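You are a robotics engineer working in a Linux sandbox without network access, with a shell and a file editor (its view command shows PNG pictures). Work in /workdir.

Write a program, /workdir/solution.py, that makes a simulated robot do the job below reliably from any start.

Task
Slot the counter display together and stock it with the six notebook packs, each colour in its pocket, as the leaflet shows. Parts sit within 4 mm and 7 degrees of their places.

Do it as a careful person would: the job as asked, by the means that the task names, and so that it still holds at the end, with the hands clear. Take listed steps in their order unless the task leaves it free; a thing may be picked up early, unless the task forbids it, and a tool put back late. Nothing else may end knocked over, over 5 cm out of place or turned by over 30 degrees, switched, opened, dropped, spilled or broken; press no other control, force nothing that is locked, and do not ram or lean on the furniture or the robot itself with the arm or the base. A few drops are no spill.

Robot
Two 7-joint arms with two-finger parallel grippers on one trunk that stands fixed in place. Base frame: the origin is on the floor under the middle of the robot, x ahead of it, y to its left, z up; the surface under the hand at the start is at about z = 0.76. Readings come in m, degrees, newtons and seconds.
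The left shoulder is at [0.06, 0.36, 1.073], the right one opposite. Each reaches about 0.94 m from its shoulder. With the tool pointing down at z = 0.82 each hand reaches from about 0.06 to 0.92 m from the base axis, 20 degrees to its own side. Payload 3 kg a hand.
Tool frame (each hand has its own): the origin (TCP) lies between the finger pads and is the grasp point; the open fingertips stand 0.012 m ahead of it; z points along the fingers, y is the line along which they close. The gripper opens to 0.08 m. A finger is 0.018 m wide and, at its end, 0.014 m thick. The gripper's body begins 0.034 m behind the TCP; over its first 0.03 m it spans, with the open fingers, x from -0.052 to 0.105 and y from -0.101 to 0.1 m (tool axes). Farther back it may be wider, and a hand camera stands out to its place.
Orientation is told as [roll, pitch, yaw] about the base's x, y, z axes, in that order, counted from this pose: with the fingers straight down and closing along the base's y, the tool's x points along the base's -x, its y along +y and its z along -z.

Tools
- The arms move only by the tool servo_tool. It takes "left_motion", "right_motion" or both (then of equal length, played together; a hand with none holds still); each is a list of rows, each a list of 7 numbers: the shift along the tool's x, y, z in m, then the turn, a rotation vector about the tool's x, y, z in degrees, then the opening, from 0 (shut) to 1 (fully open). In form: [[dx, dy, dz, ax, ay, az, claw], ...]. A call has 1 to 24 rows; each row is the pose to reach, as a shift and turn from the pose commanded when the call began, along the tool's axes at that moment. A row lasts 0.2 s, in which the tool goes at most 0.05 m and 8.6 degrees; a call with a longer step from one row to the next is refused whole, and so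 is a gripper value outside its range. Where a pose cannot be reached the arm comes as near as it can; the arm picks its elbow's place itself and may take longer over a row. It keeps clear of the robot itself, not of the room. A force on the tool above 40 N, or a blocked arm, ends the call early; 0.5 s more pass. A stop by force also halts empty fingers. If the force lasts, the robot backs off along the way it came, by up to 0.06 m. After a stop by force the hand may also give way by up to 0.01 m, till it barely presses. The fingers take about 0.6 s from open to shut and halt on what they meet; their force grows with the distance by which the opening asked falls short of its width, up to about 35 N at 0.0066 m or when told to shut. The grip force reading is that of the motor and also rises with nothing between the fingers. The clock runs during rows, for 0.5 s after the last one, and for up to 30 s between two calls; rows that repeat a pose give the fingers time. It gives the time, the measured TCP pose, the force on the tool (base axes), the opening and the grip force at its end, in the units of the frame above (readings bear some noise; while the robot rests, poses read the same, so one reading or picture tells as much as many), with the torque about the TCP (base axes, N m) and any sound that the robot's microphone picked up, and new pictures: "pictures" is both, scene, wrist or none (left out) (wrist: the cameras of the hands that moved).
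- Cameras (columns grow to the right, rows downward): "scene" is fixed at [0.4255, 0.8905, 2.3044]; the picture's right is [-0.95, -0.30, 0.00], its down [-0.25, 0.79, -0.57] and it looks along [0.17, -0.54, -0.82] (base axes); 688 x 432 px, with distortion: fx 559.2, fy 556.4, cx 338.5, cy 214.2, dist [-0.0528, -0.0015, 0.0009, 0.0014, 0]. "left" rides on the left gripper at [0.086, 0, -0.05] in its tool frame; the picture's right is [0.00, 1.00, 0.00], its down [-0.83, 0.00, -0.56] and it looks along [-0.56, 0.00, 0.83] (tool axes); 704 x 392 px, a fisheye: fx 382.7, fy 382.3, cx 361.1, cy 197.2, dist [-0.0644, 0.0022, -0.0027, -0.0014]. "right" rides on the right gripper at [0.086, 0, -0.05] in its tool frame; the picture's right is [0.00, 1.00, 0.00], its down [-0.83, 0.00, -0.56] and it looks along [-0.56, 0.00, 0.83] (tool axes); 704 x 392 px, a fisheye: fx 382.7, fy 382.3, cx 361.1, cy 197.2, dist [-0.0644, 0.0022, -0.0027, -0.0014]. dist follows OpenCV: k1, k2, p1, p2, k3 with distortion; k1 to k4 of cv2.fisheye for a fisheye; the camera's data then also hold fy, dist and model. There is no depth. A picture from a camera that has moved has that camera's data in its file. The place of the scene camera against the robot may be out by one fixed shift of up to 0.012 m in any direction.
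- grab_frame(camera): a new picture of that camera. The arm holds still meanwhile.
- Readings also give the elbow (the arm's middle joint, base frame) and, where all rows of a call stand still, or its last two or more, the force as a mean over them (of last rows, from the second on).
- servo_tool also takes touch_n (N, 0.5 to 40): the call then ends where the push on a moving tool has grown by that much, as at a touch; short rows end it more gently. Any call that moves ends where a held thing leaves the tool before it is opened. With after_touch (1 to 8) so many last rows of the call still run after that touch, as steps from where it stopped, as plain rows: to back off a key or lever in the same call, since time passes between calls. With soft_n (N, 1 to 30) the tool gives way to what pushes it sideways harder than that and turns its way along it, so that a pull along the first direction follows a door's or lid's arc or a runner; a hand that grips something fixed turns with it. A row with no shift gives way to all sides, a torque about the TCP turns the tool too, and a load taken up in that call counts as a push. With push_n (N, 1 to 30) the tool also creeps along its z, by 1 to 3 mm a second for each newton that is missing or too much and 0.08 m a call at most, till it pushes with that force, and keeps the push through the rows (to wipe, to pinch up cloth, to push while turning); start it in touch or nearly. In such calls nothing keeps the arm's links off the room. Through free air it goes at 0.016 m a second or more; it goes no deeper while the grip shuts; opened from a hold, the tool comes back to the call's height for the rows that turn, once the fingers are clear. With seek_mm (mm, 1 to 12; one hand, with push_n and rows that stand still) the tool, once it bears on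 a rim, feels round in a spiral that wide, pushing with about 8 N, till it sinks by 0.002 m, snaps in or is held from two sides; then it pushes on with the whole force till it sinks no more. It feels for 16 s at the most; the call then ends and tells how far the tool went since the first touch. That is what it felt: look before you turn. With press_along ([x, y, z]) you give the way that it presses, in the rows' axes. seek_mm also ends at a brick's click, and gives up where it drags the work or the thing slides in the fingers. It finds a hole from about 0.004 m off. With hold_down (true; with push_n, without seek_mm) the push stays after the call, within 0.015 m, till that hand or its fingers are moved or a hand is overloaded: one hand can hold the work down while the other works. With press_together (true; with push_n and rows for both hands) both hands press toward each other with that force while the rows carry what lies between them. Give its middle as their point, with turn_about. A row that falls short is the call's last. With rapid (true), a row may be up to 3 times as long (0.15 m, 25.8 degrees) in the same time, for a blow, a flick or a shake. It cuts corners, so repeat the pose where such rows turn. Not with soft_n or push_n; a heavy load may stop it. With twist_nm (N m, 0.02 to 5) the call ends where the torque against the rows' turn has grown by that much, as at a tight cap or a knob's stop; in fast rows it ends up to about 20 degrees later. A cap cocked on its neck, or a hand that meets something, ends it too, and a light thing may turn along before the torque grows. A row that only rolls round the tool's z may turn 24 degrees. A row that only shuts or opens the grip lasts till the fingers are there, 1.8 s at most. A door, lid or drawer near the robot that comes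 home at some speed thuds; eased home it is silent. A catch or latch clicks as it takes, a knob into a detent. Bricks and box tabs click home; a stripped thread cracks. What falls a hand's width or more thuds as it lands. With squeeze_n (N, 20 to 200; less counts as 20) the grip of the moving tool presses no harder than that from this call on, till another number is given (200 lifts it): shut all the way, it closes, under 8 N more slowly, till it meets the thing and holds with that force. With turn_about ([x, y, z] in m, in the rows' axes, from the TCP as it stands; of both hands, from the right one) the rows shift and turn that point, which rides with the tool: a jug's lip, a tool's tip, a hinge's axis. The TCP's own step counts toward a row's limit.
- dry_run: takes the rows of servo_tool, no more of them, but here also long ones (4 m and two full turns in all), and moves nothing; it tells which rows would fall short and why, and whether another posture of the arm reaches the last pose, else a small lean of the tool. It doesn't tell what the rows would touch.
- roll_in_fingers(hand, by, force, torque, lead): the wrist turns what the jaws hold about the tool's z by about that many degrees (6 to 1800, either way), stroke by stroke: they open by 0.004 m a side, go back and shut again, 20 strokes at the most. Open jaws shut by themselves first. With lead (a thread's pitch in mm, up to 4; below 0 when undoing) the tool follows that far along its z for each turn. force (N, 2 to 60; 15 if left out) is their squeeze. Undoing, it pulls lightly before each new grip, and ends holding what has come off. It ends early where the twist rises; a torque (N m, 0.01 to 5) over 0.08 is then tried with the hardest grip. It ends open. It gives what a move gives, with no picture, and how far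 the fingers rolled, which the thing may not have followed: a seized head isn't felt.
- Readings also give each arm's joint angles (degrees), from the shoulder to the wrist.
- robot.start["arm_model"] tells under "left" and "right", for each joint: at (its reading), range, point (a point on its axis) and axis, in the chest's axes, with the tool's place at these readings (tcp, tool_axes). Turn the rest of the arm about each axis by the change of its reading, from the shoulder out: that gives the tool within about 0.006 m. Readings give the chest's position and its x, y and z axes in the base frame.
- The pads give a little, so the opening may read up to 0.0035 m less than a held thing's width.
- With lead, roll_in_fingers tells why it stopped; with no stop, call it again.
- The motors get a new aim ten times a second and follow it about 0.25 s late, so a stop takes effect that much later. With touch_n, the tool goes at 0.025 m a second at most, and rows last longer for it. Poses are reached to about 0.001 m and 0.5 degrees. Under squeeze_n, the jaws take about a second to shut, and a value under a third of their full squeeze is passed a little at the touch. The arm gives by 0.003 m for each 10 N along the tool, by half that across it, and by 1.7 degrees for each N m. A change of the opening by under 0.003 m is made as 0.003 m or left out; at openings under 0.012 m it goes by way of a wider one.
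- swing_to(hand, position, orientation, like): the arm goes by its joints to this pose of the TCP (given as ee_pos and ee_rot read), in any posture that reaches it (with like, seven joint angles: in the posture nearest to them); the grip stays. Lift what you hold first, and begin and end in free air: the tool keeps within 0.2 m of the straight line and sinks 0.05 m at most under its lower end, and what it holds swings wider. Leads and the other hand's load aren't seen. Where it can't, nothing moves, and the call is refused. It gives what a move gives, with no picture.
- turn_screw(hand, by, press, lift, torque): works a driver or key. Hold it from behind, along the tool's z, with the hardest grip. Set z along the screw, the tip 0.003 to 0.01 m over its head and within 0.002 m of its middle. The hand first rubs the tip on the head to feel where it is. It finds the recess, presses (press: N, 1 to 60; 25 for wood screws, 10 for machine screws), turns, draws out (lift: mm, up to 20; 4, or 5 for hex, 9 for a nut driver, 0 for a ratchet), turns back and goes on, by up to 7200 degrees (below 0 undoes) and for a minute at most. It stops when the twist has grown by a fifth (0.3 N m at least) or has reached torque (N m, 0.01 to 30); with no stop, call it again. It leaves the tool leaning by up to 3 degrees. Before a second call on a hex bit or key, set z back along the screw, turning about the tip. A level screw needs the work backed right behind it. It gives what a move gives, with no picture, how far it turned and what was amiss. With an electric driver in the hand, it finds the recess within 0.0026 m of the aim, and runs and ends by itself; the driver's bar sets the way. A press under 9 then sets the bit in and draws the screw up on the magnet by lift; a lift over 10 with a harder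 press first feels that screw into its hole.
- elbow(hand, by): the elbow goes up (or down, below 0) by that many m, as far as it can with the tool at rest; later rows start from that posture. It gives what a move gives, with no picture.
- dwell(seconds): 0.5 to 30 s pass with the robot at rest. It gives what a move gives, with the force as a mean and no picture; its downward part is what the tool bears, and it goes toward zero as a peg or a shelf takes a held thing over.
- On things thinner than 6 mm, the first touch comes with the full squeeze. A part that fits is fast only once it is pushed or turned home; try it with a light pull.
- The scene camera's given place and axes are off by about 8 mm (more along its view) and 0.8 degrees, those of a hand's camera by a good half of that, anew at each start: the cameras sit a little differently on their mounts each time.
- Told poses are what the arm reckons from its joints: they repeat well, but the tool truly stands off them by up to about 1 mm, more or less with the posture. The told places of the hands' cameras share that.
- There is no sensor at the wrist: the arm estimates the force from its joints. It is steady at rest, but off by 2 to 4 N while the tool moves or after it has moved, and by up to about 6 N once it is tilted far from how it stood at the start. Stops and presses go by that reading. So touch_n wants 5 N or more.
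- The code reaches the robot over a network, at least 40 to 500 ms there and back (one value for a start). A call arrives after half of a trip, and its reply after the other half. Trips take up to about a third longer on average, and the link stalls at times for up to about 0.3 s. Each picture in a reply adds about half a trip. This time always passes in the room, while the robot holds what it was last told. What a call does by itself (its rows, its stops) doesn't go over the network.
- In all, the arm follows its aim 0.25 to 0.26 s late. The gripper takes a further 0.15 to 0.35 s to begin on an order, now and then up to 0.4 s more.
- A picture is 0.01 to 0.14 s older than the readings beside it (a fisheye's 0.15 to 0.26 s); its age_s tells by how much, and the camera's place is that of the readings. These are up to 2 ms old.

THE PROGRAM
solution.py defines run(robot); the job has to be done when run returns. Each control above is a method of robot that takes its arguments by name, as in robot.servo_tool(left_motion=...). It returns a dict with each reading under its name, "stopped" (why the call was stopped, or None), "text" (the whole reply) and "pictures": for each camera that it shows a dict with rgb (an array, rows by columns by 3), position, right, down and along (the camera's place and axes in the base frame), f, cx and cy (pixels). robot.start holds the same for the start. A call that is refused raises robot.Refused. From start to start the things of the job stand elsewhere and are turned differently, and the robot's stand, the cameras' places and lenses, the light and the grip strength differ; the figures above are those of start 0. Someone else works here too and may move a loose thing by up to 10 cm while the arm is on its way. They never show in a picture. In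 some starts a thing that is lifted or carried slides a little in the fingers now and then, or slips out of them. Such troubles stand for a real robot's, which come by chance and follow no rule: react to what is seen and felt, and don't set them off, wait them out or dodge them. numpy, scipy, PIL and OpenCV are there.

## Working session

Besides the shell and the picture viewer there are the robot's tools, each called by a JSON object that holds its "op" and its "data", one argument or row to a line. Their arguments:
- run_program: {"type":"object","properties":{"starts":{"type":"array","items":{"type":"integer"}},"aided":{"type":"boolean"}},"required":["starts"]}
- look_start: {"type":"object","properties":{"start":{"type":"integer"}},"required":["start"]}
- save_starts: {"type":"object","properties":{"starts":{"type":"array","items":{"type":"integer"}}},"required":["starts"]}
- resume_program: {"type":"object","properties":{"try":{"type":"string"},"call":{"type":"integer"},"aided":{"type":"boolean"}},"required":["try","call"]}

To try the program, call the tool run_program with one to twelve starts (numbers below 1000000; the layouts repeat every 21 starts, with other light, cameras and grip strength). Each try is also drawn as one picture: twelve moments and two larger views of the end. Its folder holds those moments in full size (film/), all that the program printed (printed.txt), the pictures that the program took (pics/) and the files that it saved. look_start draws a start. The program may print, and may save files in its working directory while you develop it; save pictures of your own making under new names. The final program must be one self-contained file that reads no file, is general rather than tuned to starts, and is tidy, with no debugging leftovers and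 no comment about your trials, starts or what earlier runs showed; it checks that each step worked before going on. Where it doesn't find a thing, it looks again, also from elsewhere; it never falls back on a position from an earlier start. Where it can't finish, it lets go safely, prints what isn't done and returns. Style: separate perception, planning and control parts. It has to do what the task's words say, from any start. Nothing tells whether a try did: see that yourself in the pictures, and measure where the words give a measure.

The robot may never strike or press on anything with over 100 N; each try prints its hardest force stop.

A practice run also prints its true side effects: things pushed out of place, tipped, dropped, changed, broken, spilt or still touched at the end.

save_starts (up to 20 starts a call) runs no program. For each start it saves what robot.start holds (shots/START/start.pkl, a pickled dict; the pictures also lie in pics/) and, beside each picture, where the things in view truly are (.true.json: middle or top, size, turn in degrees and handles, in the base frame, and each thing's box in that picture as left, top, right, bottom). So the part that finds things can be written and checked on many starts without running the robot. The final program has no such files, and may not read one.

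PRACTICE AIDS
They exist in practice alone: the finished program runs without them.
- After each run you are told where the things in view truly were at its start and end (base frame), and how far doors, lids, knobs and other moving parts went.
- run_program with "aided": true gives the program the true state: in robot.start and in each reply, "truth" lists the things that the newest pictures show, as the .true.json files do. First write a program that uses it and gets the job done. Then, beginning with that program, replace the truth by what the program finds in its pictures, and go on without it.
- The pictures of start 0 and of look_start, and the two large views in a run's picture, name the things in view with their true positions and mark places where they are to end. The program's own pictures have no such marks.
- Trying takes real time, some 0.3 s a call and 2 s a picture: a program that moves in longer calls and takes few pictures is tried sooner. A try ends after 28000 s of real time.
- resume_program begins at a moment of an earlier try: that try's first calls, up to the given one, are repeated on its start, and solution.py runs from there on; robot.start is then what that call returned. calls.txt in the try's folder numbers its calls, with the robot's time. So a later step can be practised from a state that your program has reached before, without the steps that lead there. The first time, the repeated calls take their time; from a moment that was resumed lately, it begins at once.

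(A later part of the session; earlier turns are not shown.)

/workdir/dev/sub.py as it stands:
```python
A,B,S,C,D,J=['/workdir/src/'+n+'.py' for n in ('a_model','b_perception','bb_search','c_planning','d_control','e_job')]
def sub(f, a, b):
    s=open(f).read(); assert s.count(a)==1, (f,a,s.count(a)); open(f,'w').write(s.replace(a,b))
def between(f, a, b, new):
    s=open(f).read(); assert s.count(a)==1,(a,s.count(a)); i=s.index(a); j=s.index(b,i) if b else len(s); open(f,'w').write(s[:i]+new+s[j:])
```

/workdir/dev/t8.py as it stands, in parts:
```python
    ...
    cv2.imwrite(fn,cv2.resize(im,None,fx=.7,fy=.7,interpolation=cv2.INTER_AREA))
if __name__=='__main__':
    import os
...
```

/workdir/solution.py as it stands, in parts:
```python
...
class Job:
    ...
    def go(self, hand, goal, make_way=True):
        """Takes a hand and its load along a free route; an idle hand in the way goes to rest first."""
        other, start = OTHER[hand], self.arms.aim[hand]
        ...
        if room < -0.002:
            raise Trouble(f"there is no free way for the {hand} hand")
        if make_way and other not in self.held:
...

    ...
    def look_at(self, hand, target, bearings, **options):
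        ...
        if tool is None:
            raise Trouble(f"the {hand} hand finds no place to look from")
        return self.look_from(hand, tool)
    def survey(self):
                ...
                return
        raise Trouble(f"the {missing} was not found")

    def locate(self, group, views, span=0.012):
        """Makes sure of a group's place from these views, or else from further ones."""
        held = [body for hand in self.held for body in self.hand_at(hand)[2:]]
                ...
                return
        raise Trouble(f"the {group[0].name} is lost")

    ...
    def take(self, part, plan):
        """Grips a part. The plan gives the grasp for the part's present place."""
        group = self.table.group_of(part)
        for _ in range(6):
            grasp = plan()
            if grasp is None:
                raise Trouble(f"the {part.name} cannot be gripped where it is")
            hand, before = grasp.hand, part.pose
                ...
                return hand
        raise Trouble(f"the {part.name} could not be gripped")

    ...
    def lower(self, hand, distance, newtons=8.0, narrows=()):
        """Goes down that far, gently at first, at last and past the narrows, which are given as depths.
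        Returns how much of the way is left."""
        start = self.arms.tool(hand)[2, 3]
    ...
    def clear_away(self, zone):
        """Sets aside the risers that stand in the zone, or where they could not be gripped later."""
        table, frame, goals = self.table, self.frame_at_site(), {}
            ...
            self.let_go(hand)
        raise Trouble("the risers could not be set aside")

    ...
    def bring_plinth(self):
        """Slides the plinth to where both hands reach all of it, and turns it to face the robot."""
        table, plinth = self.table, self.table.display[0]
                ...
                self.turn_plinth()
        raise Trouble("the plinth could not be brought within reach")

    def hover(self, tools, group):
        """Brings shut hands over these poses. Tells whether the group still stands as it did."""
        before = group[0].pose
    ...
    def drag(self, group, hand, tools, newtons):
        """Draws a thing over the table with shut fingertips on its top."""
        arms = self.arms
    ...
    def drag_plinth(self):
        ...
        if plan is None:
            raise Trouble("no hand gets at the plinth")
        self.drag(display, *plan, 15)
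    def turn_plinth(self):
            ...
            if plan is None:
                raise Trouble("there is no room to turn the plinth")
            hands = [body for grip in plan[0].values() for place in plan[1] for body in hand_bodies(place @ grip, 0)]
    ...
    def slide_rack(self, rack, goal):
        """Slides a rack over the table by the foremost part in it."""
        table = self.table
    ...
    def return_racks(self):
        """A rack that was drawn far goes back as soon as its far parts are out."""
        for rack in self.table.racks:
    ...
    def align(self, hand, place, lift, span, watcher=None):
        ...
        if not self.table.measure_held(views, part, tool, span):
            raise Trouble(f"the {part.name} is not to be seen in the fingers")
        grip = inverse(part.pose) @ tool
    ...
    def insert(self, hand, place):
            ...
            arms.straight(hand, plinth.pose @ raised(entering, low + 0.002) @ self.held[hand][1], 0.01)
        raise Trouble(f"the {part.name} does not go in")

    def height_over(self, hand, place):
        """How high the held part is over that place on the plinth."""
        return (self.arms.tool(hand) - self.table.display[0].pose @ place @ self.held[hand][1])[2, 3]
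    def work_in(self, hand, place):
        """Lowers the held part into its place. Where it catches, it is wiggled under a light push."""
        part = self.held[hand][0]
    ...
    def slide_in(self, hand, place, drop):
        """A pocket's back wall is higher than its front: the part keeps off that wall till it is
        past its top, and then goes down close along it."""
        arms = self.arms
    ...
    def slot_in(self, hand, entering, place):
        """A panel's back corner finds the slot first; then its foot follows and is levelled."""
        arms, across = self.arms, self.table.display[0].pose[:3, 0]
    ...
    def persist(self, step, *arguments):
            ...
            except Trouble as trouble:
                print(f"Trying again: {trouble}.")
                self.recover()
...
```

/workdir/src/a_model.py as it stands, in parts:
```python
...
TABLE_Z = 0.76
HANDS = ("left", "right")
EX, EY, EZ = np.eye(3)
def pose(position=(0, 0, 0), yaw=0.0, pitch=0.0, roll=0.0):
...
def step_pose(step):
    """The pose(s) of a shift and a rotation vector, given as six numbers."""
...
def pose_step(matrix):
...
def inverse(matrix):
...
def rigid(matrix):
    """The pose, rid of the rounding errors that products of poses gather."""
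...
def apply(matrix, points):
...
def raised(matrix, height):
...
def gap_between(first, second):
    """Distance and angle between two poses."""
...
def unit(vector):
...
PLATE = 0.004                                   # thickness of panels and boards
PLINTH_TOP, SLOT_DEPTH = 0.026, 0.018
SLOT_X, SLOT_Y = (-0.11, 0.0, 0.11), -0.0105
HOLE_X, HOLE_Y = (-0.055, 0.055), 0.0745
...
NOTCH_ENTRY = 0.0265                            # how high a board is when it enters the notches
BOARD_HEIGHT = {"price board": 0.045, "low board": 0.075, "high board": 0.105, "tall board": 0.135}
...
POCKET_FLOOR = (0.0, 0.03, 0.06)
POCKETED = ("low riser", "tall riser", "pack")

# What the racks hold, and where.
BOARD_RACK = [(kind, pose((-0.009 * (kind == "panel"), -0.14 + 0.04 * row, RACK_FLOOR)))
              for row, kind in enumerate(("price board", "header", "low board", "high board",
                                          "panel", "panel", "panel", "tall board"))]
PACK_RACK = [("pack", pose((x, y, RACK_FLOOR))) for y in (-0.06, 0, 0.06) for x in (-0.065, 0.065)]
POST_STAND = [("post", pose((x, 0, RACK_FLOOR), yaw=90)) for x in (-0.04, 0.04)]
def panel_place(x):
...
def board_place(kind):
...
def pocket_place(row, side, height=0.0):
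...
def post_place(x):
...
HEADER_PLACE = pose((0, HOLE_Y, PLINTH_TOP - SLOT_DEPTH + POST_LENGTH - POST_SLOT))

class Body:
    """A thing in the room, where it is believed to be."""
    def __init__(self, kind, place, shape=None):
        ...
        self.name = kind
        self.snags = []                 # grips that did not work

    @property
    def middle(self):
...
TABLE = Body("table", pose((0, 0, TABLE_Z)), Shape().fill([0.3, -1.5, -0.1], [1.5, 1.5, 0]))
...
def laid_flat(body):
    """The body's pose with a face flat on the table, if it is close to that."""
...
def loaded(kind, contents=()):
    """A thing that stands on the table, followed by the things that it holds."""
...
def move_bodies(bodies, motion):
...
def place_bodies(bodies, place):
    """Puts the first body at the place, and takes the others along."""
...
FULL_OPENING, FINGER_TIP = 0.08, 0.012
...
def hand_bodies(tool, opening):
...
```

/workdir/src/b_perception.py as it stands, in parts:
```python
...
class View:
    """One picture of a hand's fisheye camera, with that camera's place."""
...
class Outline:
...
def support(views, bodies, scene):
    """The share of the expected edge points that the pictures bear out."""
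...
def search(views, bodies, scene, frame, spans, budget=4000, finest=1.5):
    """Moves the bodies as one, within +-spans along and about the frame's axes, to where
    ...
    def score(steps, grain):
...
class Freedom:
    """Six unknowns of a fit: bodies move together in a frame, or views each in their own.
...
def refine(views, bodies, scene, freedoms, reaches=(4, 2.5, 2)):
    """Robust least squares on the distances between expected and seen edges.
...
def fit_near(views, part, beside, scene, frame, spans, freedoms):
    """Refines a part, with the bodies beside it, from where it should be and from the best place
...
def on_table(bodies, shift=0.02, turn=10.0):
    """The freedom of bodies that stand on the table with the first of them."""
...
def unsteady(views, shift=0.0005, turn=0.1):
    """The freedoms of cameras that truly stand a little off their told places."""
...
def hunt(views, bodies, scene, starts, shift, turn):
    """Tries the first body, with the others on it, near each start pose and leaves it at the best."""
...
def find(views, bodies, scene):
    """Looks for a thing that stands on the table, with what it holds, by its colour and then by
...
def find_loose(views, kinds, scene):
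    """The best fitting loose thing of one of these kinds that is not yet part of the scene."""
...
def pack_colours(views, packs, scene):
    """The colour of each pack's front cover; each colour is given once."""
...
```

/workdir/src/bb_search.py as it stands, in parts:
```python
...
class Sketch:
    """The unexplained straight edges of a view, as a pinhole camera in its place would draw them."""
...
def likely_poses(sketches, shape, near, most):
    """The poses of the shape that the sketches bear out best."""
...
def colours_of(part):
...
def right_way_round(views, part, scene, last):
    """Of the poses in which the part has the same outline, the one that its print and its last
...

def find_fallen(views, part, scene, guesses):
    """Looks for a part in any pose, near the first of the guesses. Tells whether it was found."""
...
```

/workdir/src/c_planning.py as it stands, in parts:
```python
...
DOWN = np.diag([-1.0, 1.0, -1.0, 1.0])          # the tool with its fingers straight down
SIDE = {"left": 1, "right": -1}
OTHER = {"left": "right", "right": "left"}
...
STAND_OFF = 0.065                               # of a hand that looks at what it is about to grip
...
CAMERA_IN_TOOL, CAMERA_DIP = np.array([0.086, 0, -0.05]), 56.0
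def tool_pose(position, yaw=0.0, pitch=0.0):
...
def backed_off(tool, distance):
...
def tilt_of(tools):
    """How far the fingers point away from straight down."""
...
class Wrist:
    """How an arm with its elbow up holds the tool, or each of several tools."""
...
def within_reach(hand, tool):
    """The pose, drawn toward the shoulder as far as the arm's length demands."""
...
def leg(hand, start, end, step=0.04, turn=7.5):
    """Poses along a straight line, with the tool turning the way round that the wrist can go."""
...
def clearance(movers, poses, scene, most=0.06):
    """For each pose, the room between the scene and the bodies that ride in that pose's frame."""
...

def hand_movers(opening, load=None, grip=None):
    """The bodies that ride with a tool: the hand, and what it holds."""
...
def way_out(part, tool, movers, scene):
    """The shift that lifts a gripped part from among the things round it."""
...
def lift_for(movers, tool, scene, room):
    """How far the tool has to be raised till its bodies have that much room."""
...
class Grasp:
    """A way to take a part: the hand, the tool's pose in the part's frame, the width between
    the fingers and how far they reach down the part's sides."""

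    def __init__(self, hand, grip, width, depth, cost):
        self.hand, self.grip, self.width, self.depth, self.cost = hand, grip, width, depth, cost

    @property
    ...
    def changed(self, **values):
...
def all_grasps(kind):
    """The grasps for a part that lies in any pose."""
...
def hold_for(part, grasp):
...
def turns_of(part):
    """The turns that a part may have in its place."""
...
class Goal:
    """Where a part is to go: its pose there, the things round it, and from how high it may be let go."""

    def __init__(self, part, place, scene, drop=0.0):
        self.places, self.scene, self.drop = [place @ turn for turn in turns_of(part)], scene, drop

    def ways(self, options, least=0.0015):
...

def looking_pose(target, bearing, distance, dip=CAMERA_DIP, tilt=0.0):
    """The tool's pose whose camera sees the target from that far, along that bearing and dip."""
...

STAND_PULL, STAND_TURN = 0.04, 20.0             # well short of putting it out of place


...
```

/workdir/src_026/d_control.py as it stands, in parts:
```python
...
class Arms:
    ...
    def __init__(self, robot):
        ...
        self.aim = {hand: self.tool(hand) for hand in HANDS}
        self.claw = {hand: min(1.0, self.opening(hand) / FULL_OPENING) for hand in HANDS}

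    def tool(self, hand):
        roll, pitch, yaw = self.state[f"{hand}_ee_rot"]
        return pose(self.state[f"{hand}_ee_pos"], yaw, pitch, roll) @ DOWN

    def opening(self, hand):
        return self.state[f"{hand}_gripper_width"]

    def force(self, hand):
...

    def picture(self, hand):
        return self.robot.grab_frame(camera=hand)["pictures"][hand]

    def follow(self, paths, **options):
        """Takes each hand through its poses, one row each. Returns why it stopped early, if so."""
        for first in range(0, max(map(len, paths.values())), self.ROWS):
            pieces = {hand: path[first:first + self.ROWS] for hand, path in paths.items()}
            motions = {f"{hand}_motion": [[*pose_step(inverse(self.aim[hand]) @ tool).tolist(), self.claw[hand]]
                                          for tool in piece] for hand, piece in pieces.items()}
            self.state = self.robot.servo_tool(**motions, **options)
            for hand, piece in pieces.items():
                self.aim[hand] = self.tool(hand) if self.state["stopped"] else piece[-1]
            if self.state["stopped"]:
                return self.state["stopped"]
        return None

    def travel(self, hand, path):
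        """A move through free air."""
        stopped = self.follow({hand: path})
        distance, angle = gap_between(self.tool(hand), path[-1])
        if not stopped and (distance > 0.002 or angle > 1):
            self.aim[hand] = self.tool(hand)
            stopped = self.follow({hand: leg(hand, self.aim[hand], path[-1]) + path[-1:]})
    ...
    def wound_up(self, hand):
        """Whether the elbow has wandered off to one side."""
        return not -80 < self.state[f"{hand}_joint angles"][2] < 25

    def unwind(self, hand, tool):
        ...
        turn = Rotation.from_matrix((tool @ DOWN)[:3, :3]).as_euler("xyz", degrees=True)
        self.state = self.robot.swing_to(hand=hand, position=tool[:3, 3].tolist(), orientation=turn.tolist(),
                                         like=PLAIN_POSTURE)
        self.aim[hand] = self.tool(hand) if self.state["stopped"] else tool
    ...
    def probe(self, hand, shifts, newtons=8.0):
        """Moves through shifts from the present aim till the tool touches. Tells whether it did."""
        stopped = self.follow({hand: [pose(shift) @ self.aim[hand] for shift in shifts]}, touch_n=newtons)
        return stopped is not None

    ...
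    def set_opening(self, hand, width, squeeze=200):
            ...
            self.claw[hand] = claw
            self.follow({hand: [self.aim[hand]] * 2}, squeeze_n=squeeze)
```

```bash
cd /workdir && cat runs/02[3-6]*/printed.txt | sort | uniq -c | sort -rn | cut -c1-200 | head -20; grep -h "left the tool" runs/02[56]*/log.txt | cut -c1-260; grep -hi "thud" runs/02[3-6]*/log.txt | cut -c1-200 | head -12; for d in runs/024_start0 runs/025_start3 runs/025_start4 runs/026_start11 runs/026_start7; do echo $d; grep -A8 "inserted" $d/log.txt | grep " part " | cut -c1-120; done
```

```text
      4 Trying again: the low riser cannot be gripped where it is.
      3 olution.py", line 1873, in fit
      3 ValueError: min() iterable argument is empty
      3   File "solution.py", line 1740, in fetch
      3   File "solution.py", line 1738, in choose
      2 Trying again: the price board is not to be seen in the fingers.
      2 Trying again: the post does not go in.
      2 Trying again: the left hand was stopped in row 4 (left hand): the held thing left the tool; the commanded pose is now the measured one.
      1 y", line 1750, in fetch
      1 stopped in row 2 (right hand): the force on the tool passed its limit at 62 N (the readings are from after the stop); the commanded pose is now the measured one
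      1 ide_rack
      1 [ 805 1675.4] DEV STOP
      1 [ 454  872.2] DEV STOP
      1 [ 382  871.3] DEV STOP
      1 [ 258  574.8] DEV STOP
      1 [ 186  426.1] DEV STOP
      1 Trying again: the tall riser is hemmed in.
      1 Trying again: the tall riser does not sit in its place.
      1 Trying again: the tall riser cannot be gripped where it is.
      1 Trying again: the tall board does not sit in its place.
[ 257  574.8]    . servo_tool {} STOP row 5 (left hand): the held thing left the tool; the command l [0.5645 0.3398 0.8418] F[0.4, 0.5, -2.0] w0.0
[ 257  574.8] RECOVER Trouble('the left hand was stopped in row 5 (left hand): the held thing left the tool; the commanded pose is now the measured one')
[  44  109.1]    . servo_tool {} STOP row 6 (right hand): the held thing left the tool; the comman r [ 0.5147 -0.2706  0.8055] F[0.6, -0.2, 1.1] w0.0248
[  44  109.1] RECOVER Trouble('the right hand was stopped in row 6 (right hand): the held thing left the tool; the commanded pose is now the measured one')
[ 453  872.2]    . servo_tool {} STOP row 7 (left hand): the held thing left the tool; the command heard: thud l [0.6565 0.2982 1.0495] F[1.3, -0.1, -1.7] w0.0
[ 453  872.2] RECOVER Trouble('the left hand was stopped in row 7 (left hand): the held thing left the tool; the commanded pose is now the measured one')
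[ 381  871.3]    . servo_tool {} STOP row 4 (left hand): the held thing left the tool; the command l [0.8258 0.4304 1.0527] F[1.1, -0.8, -1.7] w0.0
[ 381  871.3] RECOVER Trouble('the left hand was stopped in row 4 (left hand): the held thing left the tool; the commanded pose is now the measured one')
[  76  169.1]    . servo_tool {} STOP row 18 (right hand): the held thing left the tool; the comma r [ 0.5254 -0.4168  0.9784] F[0.3, 2.5, -0.5] w0.0265
[  76  169.1] RECOVER Trouble('the right hand was stopped in row 18 (right hand): the held thing left the tool; the commanded pose is now the measured one')
[ 804 1675.4]    . servo_tool {} STOP row 5 (right hand): the held thing left the tool; the comman r [ 0.7891 -0.4733  0.9425] F[0.5, 1.3, -0.5] w0.0
[ 804 1675.4] RECOVER Trouble('the right hand was stopped in row 5 (right hand): the held thing left the tool; the commanded pose is now the measured one')
[ 185  426.1]    . servo_tool {} STOP row 4 (left hand): the held thing left the tool; the command heard: thud l [0.678  0.0568 1.1108] F[-0.7, 2.5, -2.9] w0.0
[ 185  426.1] RECOVER Trouble('the left hand was stopped in row 4 (left hand): the held thing left the tool; the commanded pose is now the measured one')
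[ 524 1022.4]    . servo_tool {} STOP row 16 (right hand): the held thing left the tool; the comma r [ 0.5603 -0.2014  1.0143] F[1.2, 0.5, -0.7] w0.0262
[ 524 1022.4] RECOVER Trouble('the right hand was stopped in row 16 (right hand): the held thing left the tool; the commanded pose is now the measured one')
[ 447  866.4]    . servo_tool {'squeeze_n': 200}  heard: thud l [0.5242 0.001  0.9066] F[-0.6, -1.0, -0.2] w0.041
[ 480  923.6]    . servo_tool {'squeeze_n': 200}  heard: thud l [ 0.5218 -0.1079  0.9055] F[-1.2, -0.5, 0.1] w0.041
[ 516  990.6]    . servo_tool {'squeeze_n': 200}  heard: thud r [ 0.5609 -0.0289  0.9355] F[-0.3, 0.2, 1.0] w0.041
[ 453  872.2]    . servo_tool {} STOP row 7 (left hand): the held thing left the tool; the command heard: thud l [0.6565 0.2982 1.0495] F[1.3, -0.1, -1.7] w0.0
[ 564 1248.4]    . servo_tool {'squeeze_n': 200}  heard: thud r [ 0.523  -0.1781  0.9045] F[-0.2, 1.8, 1.2] w0.0412
[ 599 1317.4]    . servo_tool {'squeeze_n': 200}  heard: thud r [ 0.5622 -0.0685  0.9345] F[-0.2, 0.6, 1.3] w0.0412
[ 632 1379.0]    . servo_tool {'squeeze_n': 200}  heard: thud r [ 0.5617 -0.1477  0.9344] F[0.4, 1.1, 1.6] w0.0412
[ 185  426.1]    . servo_tool {} STOP row 4 (left hand): the held thing left the tool; the command heard: thud l [0.678  0.0568 1.1108] F[-0.7, 2.5, -2.9] w0.0
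[ 435  854.6]    . servo_tool {'squeeze_n': 200}  heard: thud l [ 0.5281 -0.0104  0.9093] F[-1.3, -0.2, 2.2] w0.0408
runs/024_start0
runs/025_start3
[ 105  245.5]   part panel True (0.18 0.28 -0.28 | 0.20 -0.11 0.11) sup 0.87
[ 108  255.5]   part panel True (-0.20 0.70 0.00 | 0.25 0.00 -0.08) sup 0.92
[ 139  309.5]   part panel True (0.36 0.18 -0.24 | 0.13 -0.18 0.04) sup 0.82
[ 156  349.2]   part price board True (0.22 0.17 -0.00 | 0.11 0.00 -0.01) sup 0.95
[ 205  430.9]   part panel True (-0.16 0.25 -0.22 | 0.18 -0.13 0.02) sup 0.81
[ 208  437.7]   part price board True (-0.06 -0.23 0.00 | -0.22 0.00 0.02) sup 0.85
[ 238  480.9]   part price board True (0.46 -0.48 0.50 | 0.07 0.11 0.04) sup 0.95
[ 240  486.2]   part low board True (-0.36 0.17 0.00 | 0.25 -0.00 -0.03) sup 0.92
[ 267  526.2]   part low board True (-0.82 -0.51 0.42 | -0.12 0.31 -0.22) sup 0.92
[ 269  531.1]   part high board True (0.06 0.36 0.00 | 0.20 -0.00 -0.00) sup 0.78
[ 294  570.7]   part high board True (-0.42 -0.03 0.23 | -0.02 0.20 0.00) sup 0.89
[ 296  575.8]   part tall board True (0.00 1.17 0.00 | 0.50 -0.00 0.04) sup 0.93
[ 323  618.6]   part tall board True (-2.00 -0.41 0.20 | -0.14 0.46 -0.07) sup 0.86
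[ 325  623.3]   part header True (0.18 0.03 -0.00 | -0.04 0.00 0.03) sup 0.95
[ 367  693.3]   part low riser True (0.65 -1.49 -2.52 | 0.02 -0.02 0.06) sup 0.85
[ 403  756.7]   part low riser True (0.52 0.44 0.03 | -0.22 -0.04 0.74) sup 0.38
runs/025_start4
[ 170  354.5]   part panel True (-0.01 0.29 -0.83 | 0.16 -0.24 0.03) sup 0.87
[ 174  365.6]   part panel True (-0.09 -0.03 0.00 | 0.07 0.00 0.18) sup 0.93
[ 210  424.0]   part panel True (0.31 -0.10 -0.31 | 0.00 -0.09 0.02) sup 0.86
[ 272  541.9]   part panel True (-0.08 0.65 -0.71 | 0.36 -0.31 -0.14) sup 0.84
[ 277  554.6]   part price board True (0.31 0.17 -0.00 | 0.04 -0.00 0.03) sup 0.95
[ 306  594.0]   part price board True (0.13 0.45 0.15 | 0.30 0.38 0.11) sup 0.96
[ 309  604.4]   part low board True (-0.53 -0.56 0.00 | -0.30 0.00 -0.07) sup 0.90
[ 336  642.2]   part low board True (-0.03 0.33 0.38 | 0.18 0.32 0.04) sup 0.95
[ 339  651.1]   part high board True (-0.93 -0.65 -0.00 | -0.07 0.00 -0.34) sup 0.87
[ 369  689.8]   part high board True (0.35 -0.13 0.25 | 0.03 0.27 -0.04) sup 0.89
[ 373  700.9]   part tall board True (-0.00 0.02 -0.00 | -0.04 -0.00 0.04) sup 0.75
[ 403  741.8]   part tall board True (-0.98 -0.42 -4.42 | -0.16 0.41 0.05) sup 0.95
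runs/026_start11
[ 202  487.8]   part panel True (-0.12 -0.14 -0.47 | 0.02 -0.11 0.16) sup 0.86
[ 205  499.5]   part panel True (-0.22 0.41 0.00 | 0.25 0.00 0.18) sup 0.84
[ 238  564.2]   part panel True (0.02 0.06 -0.42 | 0.08 -0.08 0.08) sup 0.81
[ 345  831.4]   part panel True (0.34 0.30 -0.28 | 0.32 -0.26 0.28) sup 0.83
[ 350  847.7]   part price board True (0.10 -0.02 -0.00 | -0.03 -0.00 -0.00) sup 0.93
[ 391  914.0]   part price board True (0.20 0.31 -0.02 | 0.06 0.33 0.13) sup 0.95
[ 395  927.4]   part low board True (-0.36 -0.43 0.00 | -0.26 0.00 -0.05) sup 0.92
[ 423  975.8]   part low board True (-0.67 0.52 0.55 | 0.22 0.44 0.15) sup 0.91
[ 425  981.8]   part high board True (-0.22 0.17 -0.00 | 0.09 -0.00 0.02) sup 0.85
[ 453 1034.3]   part high board True (-1.18 0.69 0.67 | 0.21 0.29 0.15) sup 0.95
[ 456 1041.6]   part tall board True (0.06 -1.07 0.00 | -0.61 0.00 0.11) sup 0.80
[ 496 1108.1]   part tall board True (-1.50 -0.10 0.53 | -0.17 0.65 0.15) sup 0.83
[ 498 1114.4]   part header True (0.17 0.02 0.00 | -0.03 0.00 0.01) sup 0.94
[ 536 1189.2]   part low riser True (0.42 1.32 0.23 | 0.10 0.05 0.59) sup 0.83
[ 568 1252.0]   part low riser True (-0.55 -0.61 -0.13 | 0.37 0.03 -0.44) sup 0.87
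[ 603 1321.1]   part tall riser True (0.03 -1.51 -0.00 | 0.30 0.01 -0.19) sup 0.82
[ 636 1382.6]   part tall riser True (0.60 1.74 -0.12 | -0.45 0.05 0.47) sup 0.84
[ 638 1388.3]   part blue pack True (0.07 0.10 0.00 | 0.05 -0.00 0.04) sup 0.70
[ 671 1450.6]   part blue pack True (0.11 0.67 -0.25 | -0.03 0.06 -0.69) sup 0.69
[ 673 1457.0]   part orange pack True (-0.93 -0.23 0.00 | -0.11 -0.00 -0.28) sup 0.73
[ 765 1594.4]   part orange pack True (0.99 0.63 -0.32 | 0.00 0.19 -0.68) sup 0.73
[ 767 1599.6]   part red pack True (-0.45 -0.56 0.00 | -0.16 -0.00 0.41) sup 0.72
[ 796 1657.5]   part red pack True (-0.10 2.11 -0.30 | 0.10 0.01 -0.63) sup 0.73
[ 798 1663.6]   part green pack True (-0.63 0.19 0.00 | 0.09 -0.00 -0.11) sup 0.65
runs/026_start7
[ 156  335.1]   part panel True (-0.16 0.13 -0.06 | 0.13 -0.05 0.09) sup 0.78
[ 159  346.0]   part panel True (-0.30 0.04 -0.00 | 0.03 -0.00 0.13) sup 0.77
[ 197  414.9]   part panel True (-0.30 0.54 -0.15 | 0.18 0.00 -0.18) sup 0.75
[ 200  425.7]   part panel True (-0.17 0.10 0.00 | -0.03 -0.00 0.02) sup 0.80
[ 254  523.1]   part panel True (-0.08 0.26 -0.23 | 0.20 -0.11 0.07) sup 0.74
[ 256  530.3]   part price board True (0.24 0.26 -0.00 | 0.02 0.00 0.07) sup 0.86
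[ 286  582.7]   part price board True (0.02 0.34 0.02 | 0.22 0.31 0.08) sup 0.96
[ 288  588.7]   part low board True (0.04 -0.10 -0.00 | -0.08 -0.00 -0.03) sup 0.89
[ 317  637.7]   part low board True (-0.44 0.41 0.36 | 0.22 0.32 0.11) sup 0.96
[ 319  643.4]   part high board True (0.15 -0.45 0.00 | -0.19 0.00 -0.09) sup 0.76
[ 346  692.4]   part high board True (-0.20 0.26 0.25 | 0.16 0.16 0.11) sup 0.92
[ 348  697.9]   part header True (-0.09 0.58 -0.00 | 0.45 0.00 -0.06) sup 0.93
[ 392  776.7]   part tall board True (-0.95 0.26 0.25 | 0.05 0.34 0.04) sup 0.89
[ 394  782.1]   part header True (-0.02 -0.35 0.00 | -0.26 -0.00 0.01) sup 0.93
[ 439  858.1]   part low riser True (-2.20 -0.20 -0.05 | 0.03 -0.03 0.14) sup 0.85
[ 481  934.1]   part low riser True (1.93 0.36 -0.17 | -0.14 -0.01 0.06) sup 0.78
[ 512  996.2]   part tall riser True (-1.00 -0.67 0.02 | 0.72 -0.11 -0.07) sup 0.43
```

```bash
cd /workdir && cat dev/paper.py; cat dev/pp.sh; sed -n 1,60p dev/t12.py
```

```text
# kinematic dry run of the whole job with perfect perception
exec(open('/workdir/dev/lib.py').read())
LAY=pickle.load(open('layouts.pkl','rb'))
for s,p in {0:(.8946,-.356,-87),1:(.970,-.366,-99),9:(.933,-.388,-115),6:(.90,-.40,-110),15:(.93,-.40,-80),19:(.91,-.43,-100)}.items(): LAY[s]['post stand']=pose((*p[:2],.76),p[2])
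class Fake:
    def __init__(s,st):
        s.start=st; s.T={h:pose(st[h+'_ee_pos'])@DOWN for h in HANDS}; s.w={h:.08 for h in HANDS}; s.n=0; s.rows=0; s.pics=0; s.worst=(1,''); s.grab=None
    def servo_tool(s,**kw):
        s.n+=1
        for h in HANDS:
            rows=kw.get(h+'_motion')
            if rows:
                P=[s.T[h]]+[s.T[h]@step_pose(r[:6]) for r in rows]; s.rows+=len(rows)
                for a,b in zip(P,P[1:]):
                    d,an=gap_between(a,b); assert d<=.05 and an<=8.6,(d,an)
                    L,tw=wrist(h,b)
                    if L>.7145 or abs(tw+45)>162: log.append('REACH') if log[-1:]!=['REACH'] else 0
                s.T[h]=rigid(P[-1]); s.w[h]=rows[-1][6]*.08
                if s.grab: s.w[h]=max(s.w[h],s.grab)
                if h in job.held: s.w[h]=max(s.w[h],width_of(job.held[h][0]))
        if s.n>12:
            c=clearance(hand_movers(.08),inverse(s.T['right'])@s.T['left'],hand_movers(.08))[0]
            if c<.04: log.append('HANDS%.0f'%(c*1e3))
        out={'stopped':None}
        for h in HANDS:
            out.update({h+'_ee_pos':s.T[h][:3,3],h+'_ee_rot':Rotation.from_matrix((s.T[h]@DOWN)[:3,:3]).as_euler('xyz',degrees=True),h+'_gripper_width':s.w[h],h+'_contact_force':[0,0,10]})
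        return out
def view(self,hand): fake.pics+=1; return None
Job.view=view
def read(self,views):
    for g in [self.display,*self.racks]: place_bodies(g,L[g[0].kind])
    self.loose=[[Body(*r)] for r in L['risers']]
    for p,c in zip(self.racks[1][1:],['red','purple','pink','blue','orange','green']): p.name=c+' pack'
Table.read=read; Table.calibrate=lambda *a:None; Table.confirm=Table.measure_part=Table.measure_held=lambda *a,**k:True
co=Job.close_on
def close_on(self,part,g):
    fake.grab=width_of(part); r=co(self,part,g); fake.grab=None
    pt=np.degrees(np.arccos(-g.grip[2,2])); cam=apply(g.grip,CAMERA_IN_TOOL)
    log.append(f"{part.name.replace(' ','')[:6]}:{g.hand[0]}{g.grip[0,3]*1e3:.0f}"+(f"p{pt:.0f}{'u' if cam[2]>g.grip[2,3]+.045 else 'd'}" if pt>1 else '')+(f"c{g.cost:.1f}" if g.cost>1.5 else ''))
    return r
Job.close_on=close_on
pr=Job.slide_rack
def pull(self,r,g): log.append('SLIDE%.0f/%.0f['%(gap_between(g,r[0].pose)[0]*1e3,gap_between(g,r[0].pose)[1])); pr(self,r,g); log.append(']')
Job.slide_rack=pull
dp=Job.drag
def drag(self,g,h,t,n): log.append('drag%s%d'%(h[0],len(t))); dp(self,g,h,t,n)
Job.drag=drag
lo=Job.lower
Job.lower=lambda self,h,d,n=8: (lo(self,h,d,n)+(0.004 if d==0.012 else 0))
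pt=plan_turn
def plan_turn(*a):
    r=pt(*a); log.append('turn%.0f'%turn_to(r[1][0],r[1][-1]) if r else 'NOTURN'); return r
nu=Job.nudge
def nudge(self,r): b=r.pose; nu(self,r); log.append('NUDGE%.0f'%(gap_between(b,r.pose)[0]*1e3))
Job.nudge=nudge
ro=route
def route(*a):
    p,r=ro(*a)
    if r<.002: log.append('room%.0f'%(r*1e3))
    return p,r
for s in map(int,sys.argv[1:]):
    L=LAY[s]; fake=Fake(pickle.load(open(f'/workdir/shots/{s}/start.pkl','rb'))); job=Job(fake); log=[]; t=time.time()
    try:
        for stage in job.stages(): stage()
    except Trouble as e: log.append('TROUBLE '+str(e))
    print(s,job.site[:2,3],' '.join(log),f'| {fake.n} calls {fake.pics} pics {time.time()-t:.0f}s')
F='s/panel:l57/P/g; s/priceb:l-68c2.. lowboa:l-68c2.. highbo:l-68 tallbo:l-35/B4/; s/lowris/lr/g; s/tallri/tr/g; s/ calls.*pics//; s/bluepa:r0 //; s/redpac:r0 //; s/pinkpa:r0 purple:r0 //; s/header:l0/H/g; s/orange:r0 //; s/greenp:r0 //; s/SLIDE/S/g; s/drag/d/g'
(python paper.py 0 1 2 3 4 5 6 7 8 9 > /tmp/p1 2>&1 &  python paper.py 10 11 12 13 14 15 16 17 18 19 >/tmp/p2 2>&1; wait); cat /tmp/p1 /tmp/p2 | sed -e "$F" | cut -c1-400
exec(open('/workdir/dev/lib.py').read())
import resource
m=lambda:resource.getrusage(resource.RUSAGE_SELF).ru_maxrss/1024
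run=sys.argv[1]; tb=Table(); d=rundir(run)
calls=[int(l.split()[0]) for l in open(d+'/calls.txt') if 'grab_frame' in l][:5]
v=[view_of(run,c,tb.mounts) for c in calls]; t=time.time()
print(tb.read(v),m(),time.time()-t)
for part in [tb.loose[0][0],tb.loose[-1][0],tb.racks[0][1],tb.racks[0][-1],tb.racks[1][1],tb.racks[2][1]]:
    t=time.time(); sc=tb.scene(without=[part]); sk=[Sketch(x,sc) for x in v]; t1=time.time()
    ps=likely_poses(sk,part.shape,part.middle+[0.05,0.05,0],4); t2=time.time()
    print(part.name,[len(s.segments) for s in sk],'%.1f %.1f'%(t1-t,t2-t1),m(),'true score %.2f'%sum(s.score(part.shape.edges,part.pose[None])[0] for s in sk))
    for p in ps: print('   ',dd(part.pose@pose(part.shape.middle),p@pose(part.shape.middle)),'%.2f'%sum(s.score(part.shape.edges,p[None])[0] for s in sk))
mosaic([cv2.cvtColor(s.edges.max(0)//2+(s.depth[np.arange(480)//4][:,np.arange(920)//4]*120).astype(np.uint8),cv2.COLOR_GRAY2BGR)[::-1,::-1] for s in sk[:4]],2)
```

```bash
cd /workdir && cat > /tmp/e1.py <<'EOF'
exec(open('/workdir/dev/sub.py').read())
# ---- control
sub(D, '''        self.claw = {hand: min(1.0, self.opening(hand) / FULL_OPENING) for hand in HANDS}
''', '''        self.claw = {hand: min(1.0, self.opening(hand) / FULL_OPENING) for hand in HANDS}
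        self.gripping = set()

    def call(self, control, **arguments):
        try:
            return getattr(self.robot, control)(**arguments)
        except self.robot.Refused as refusal:
            raise Trouble(f"the robot refused: {refusal}") from refusal
''')
between(D, '    def picture(self, hand):', '    def travel(', '''    def picture(self, hand):
        return self.call("grab_frame", camera=hand)["pictures"][hand]

    def play(self, pieces, **options):
        motions = {f"{hand}_motion": [[*pose_step(inverse(self.aim[hand]) @ tool).tolist(), self.claw[hand]]
                                      for tool in piece] for hand, piece in pieces.items()}
        self.state = self.call("servo_tool", **motions, **options)
        for hand, piece in pieces.items():
            self.aim[hand] = self.tool(hand) if self.state["stopped"] else piece[-1]

    def follow(self, paths, **options):
        """Takes each hand through its poses, one row each. Returns why it stopped early, if so."""
        for first in range(0, max(map(len, paths.values())), self.ROWS):
            self.play({hand: path[first:first + self.ROWS] for hand, path in paths.items()}, **options)
            for hand in self.gripping:
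                if not self.holds(hand):
                    raise Trouble(f"the {hand} hand has lost what it held")
            if self.state["stopped"]:
                return self.state["stopped"]
        return None

''')
sub(D, '''        self.state = self.robot.swing_to(hand=hand, position=tool[:3, 3].tolist(), orientation=turn.tolist(),
                                         like=PLAIN_POSTURE)''', '''        self.state = self.call("swing_to", hand=hand, position=tool[:3, 3].tolist(), orientation=turn.tolist(),
                               like=PLAIN_POSTURE)''')
sub(D, "self.follow({hand: [self.aim[hand]] * 2}, squeeze_n=squeeze)", "self.play({hand: [self.aim[hand]] * 2}, squeeze_n=squeeze)")
# ---- planning
between(C, 'def hand_movers(', 'def route(', '''def hand_movers(opening, hold=None):
    """The bodies that ride with a tool: the hand, and what it holds."""
    movers = hand_bodies(np.eye(4), opening)
    return movers + [Body(hold.part.kind, inverse(hold.grip))] if hold else movers


''')
sub(C, '''    the fingers and how far they reach down the part's sides."""

    def __init__(self, hand, grip, width, depth, cost):
        self.hand, self.grip, self.width, self.depth, self.cost = hand, grip, width, depth, cost
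''', '''    the fingers and how far they reach down the part's sides. A grasp that is made has its part."""

    def __init__(self, hand, grip, width, depth, cost):
        self.hand, self.grip, self.width, self.depth, self.cost = hand, grip, width, depth, cost
        self.part = None
''')
sub(C, '''    """Where a part is to go: its pose there, the things round it, and from how high it may be let go."""

    def __init__(self, part, place, scene, drop=0.0):
        self.places, self.scene, self.drop = [place @ turn for turn in turns_of(part)], scene, drop
''', '''    """Where a part is to go: its poses there, the things round it, and from how high it may be let go."""

    def __init__(self, part, place, scene, drop=0.0):
        self.places, self.drop = [place @ turn for turn in turns_of(part)], drop
        self.scene = [body for body in scene if body is not part]
''')
sub(A, '''POCKETED = ("low riser", "tall riser", "pack")
''', '''# No finger fits into a pocket beside a part, so these are let go from up to this high over its floor.
POCKETED = {"low riser": 0.103, "tall riser": 0.123, "pack": 0.014}
''')
sub(A, '''class Body:''', '''class Step:
    """One of the leaflet's steps: the name of a part and its place on the plinth, later the part itself."""

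    def __init__(self, name, place):
        self.name, self.place, self.part = name, place, None


def leaflet():
    steps = [Step("panel", panel_place(x)) for x in SLOT_X]
    steps += [Step(kind, board_place(kind)) for kind in BOARD_HEIGHT]
    steps += [Step(kind, pocket_place(row, side)) for row, kind in ((1, "low riser"), (2, "tall riser"))
              for side in (0, 1)]
    steps += [Step(f"{colour} pack", pocket_place(row, side, POCKET_FLOOR[row]))
              for row, colours in enumerate(POCKETS) for side, colour in enumerate(colours)]
    return steps + [Step("post", post_place(x)) for x in HOLE_X] + [Step("header", HEADER_PLACE)]


class Body:''')
EOF
python /tmp/e1.py && cat > src/e_job.py <<'EOF'


# ======================================================================================
# JOB
# ======================================================================================

REST = {hand: tool_pose((0.38, 0.57 * SIDE[hand], 1.06)) for hand in HANDS}
SURVEYS = (
    (("left", (0.4, 0.22, 1.12), 0, 0), ("left", (0.6, 0.25, 1.12), 0, 0),
     ("right", (0.4, -0.2, 1.12), 0, 0), ("right", (0.62, -0.2, 1.13), -25, 0),
     ("right", (0.74, -0.4, 1.13), 10, -10)),
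    (("left", (0.42, 0.45, 1.15), -50, 0), ("left", (0.66, 0.3, 1.15), -90, 0),
     ("left", (0.42, 0.15, 1.15), 30, 0), ("right", (0.42, -0.15, 1.15), -30, 0),
     ("right", (0.45, -0.5, 1.15), 40, 0), ("right", (0.72, -0.2, 1.15), -40, -10)),
)
ATTEMPTS = 7
SEATED = 0.007                                  # a part this near to its floor is past all narrows


class Handling:
    """Moves the hands among the things on the table: looks, takes, hands over and puts down."""

    def __init__(self, robot):
        self.arms, self.table = Arms(robot), Table()
        self.held = {}                  # hand: the grasp that it has made

    # ---- Moving and looking

    def view(self, hand):
        arms = self.arms
        return View(arms.picture(hand), hand, self.table.mounts[hand],
                    {h: arms.tool(h) for h in HANDS}, {h: arms.opening(h) for h in HANDS})

    def movers(self, hand):
        return hand_movers(self.arms.opening(hand), self.held.get(hand))

    def hand_at(self, hand):
        """The hand and its load, where they are now."""
        bodies = self.movers(hand)
        move_bodies(bodies, self.arms.aim[hand])
        return bodies

    def loaded_hand(self, hand):
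        return self.hand_at(hand) if hand in self.held else []

    def go(self, hand, goal, make_way=True):
        """Takes a hand and its load along a free route; an idle hand in the way goes to rest first."""
        other = OTHER[hand]
        path, room = route(hand, self.arms.aim[hand], goal, self.movers(hand), self.table.scene() + self.loaded_hand(other))
        if room < -0.002:
            raise Trouble(f"there is no free way for the {hand} hand")
        if make_way and other not in self.held:
            if clearance(self.movers(hand), path, self.hand_at(other), 0.08).min() < 0.065:
                self.rest(other)
        self.arms.travel(hand, path)

    def rest(self, hand):
        with suppress(FellShort):
            self.go(hand, REST[hand], make_way=False)
        if self.arms.wound_up(hand):
            self.arms.unwind(hand, REST[hand])

    def lower(self, hand, distance, newtons=8.0, narrows=()):
        """Goes down that far, gently at first, at last and past the narrows, which are given as depths.
        Returns how much of the way is left."""
        start = self.arms.tool(hand)[2, 3]
        depths = np.linspace(0, distance, int(np.ceil(max(distance, 0) / 0.0011)) + 1)[1:]
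        near = np.abs(depths[:, None] - [0.003, *narrows, distance - 0.003]).min(1) < 0.0045
        self.arms.probe(hand, [-depth * EZ for depth in depths[near | (np.arange(len(depths)) % 8 == 0)]], newtons)
        return distance - (start - self.arms.tool(hand)[2, 3])

    def look_from(self, hand, tool):
        self.arms.set_opening(hand, FULL_OPENING)
        with suppress(FellShort):
            self.go(hand, tool)
        return self.view(hand)

    def lookout(self, hand, target, bearings, **options):
        """Where an empty hand can see the target from. Its bearings count toward the other side."""
        return plan_lookout(hand, target, [-SIDE[hand] * bearing for bearing in bearings],
                            self.table.scene(), self.loaded_hand(OTHER[hand]), **options)

    def look_at(self, hand, target, bearings, **options):
        tool = self.lookout(hand, target, bearings, **options)
        if tool is None:
            raise Trouble(f"the {hand} hand finds no place to look from")
        return self.look_from(hand, tool)

    def look_round(self, target):
        """Views of the table round the target, from high up and from one side after another."""
        near = "left" if target[1] > 0 else "right"
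        for hand, bearing in ((near, 130), (near, 65), (near, 0), (OTHER[near], 50), (OTHER[near], 105), (near, -55)):
            tool = self.lookout(hand, np.array([*target[:2], TABLE_Z + 0.03]), (bearing, bearing - 20, bearing + 20),
                                distances=(0.38, 0.44, 0.5), slants=((65, 0), (52, 0)))
            if tool is not None and hand not in self.held:
                if OTHER[hand] not in self.held:
                    self.rest(OTHER[hand])
                yield self.look_from(hand, tool)

    def survey(self):
        views = []
        for hand in HANDS:
            self.arms.straight(hand, raised(self.arms.aim[hand], 1.12 - self.arms.aim[hand][2, 3]))
        for stations in SURVEYS:
            for hand in HANDS:
                self.arms.straight(OTHER[hand], raised(REST[OTHER[hand]], 0.06), 0.045)
                for _, position, yaw, pitch in (station for station in stations if station[0] == hand):
                    self.arms.straight(hand, tool_pose(position, yaw, pitch), 0.045)
                    views.append(self.view(hand))
            missing = self.table.read(views)
            if missing is None:
                return
        raise Trouble(f"the {missing} was not found")

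    def locate(self, group, views, span=0.012):
        """Makes sure of a group's place from these views, or else from further ones."""
        if self.table.confirm(views, group, span, [body for hand in self.held for body in self.hand_at(hand)[2:]]):
            return
        if group in self.table.loose:
            self.search_for(group[0])
            return
        views = []
        for view in self.look_round(group[0].middle):
            views.append(view)
            if self.table.find_again(views, group):
                return
        raise Trouble(f"the {group[0].name} is lost")

    def search_for(self, part):
        """Looks for a part that is not where it was: round that place first, then farther off."""
        self.table.lose(part)
        views = []
        for shift in ((0, 0, 0), (-0.12, 0.14, 0), (-0.12, -0.14, 0), (0.16, 0, 0)):
            target, views = part.middle + shift, views[:2]
            for count, view in enumerate(self.look_round(target), 1):
                views.append(view)
                if count == 4 and self.table.find_lost(views, part, target):
                    return
            if len(views) > 1 and self.table.find_lost(views, part, target):
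                return
        raise Trouble(f"the {part.name} is lost")

    # ---- Taking and putting down

    def take(self, part, plan):
        """Grips a part. The plan gives the grasp for the part's present place."""
        for _ in range(6):
            grasp, before = plan(), pose(part.middle) @ (part.pose * (1, 1, 1, 0) + np.diag([0, 0, 0, 1]))
            if grasp is None:
                raise Trouble(f"the {part.name} cannot be gripped where it is")
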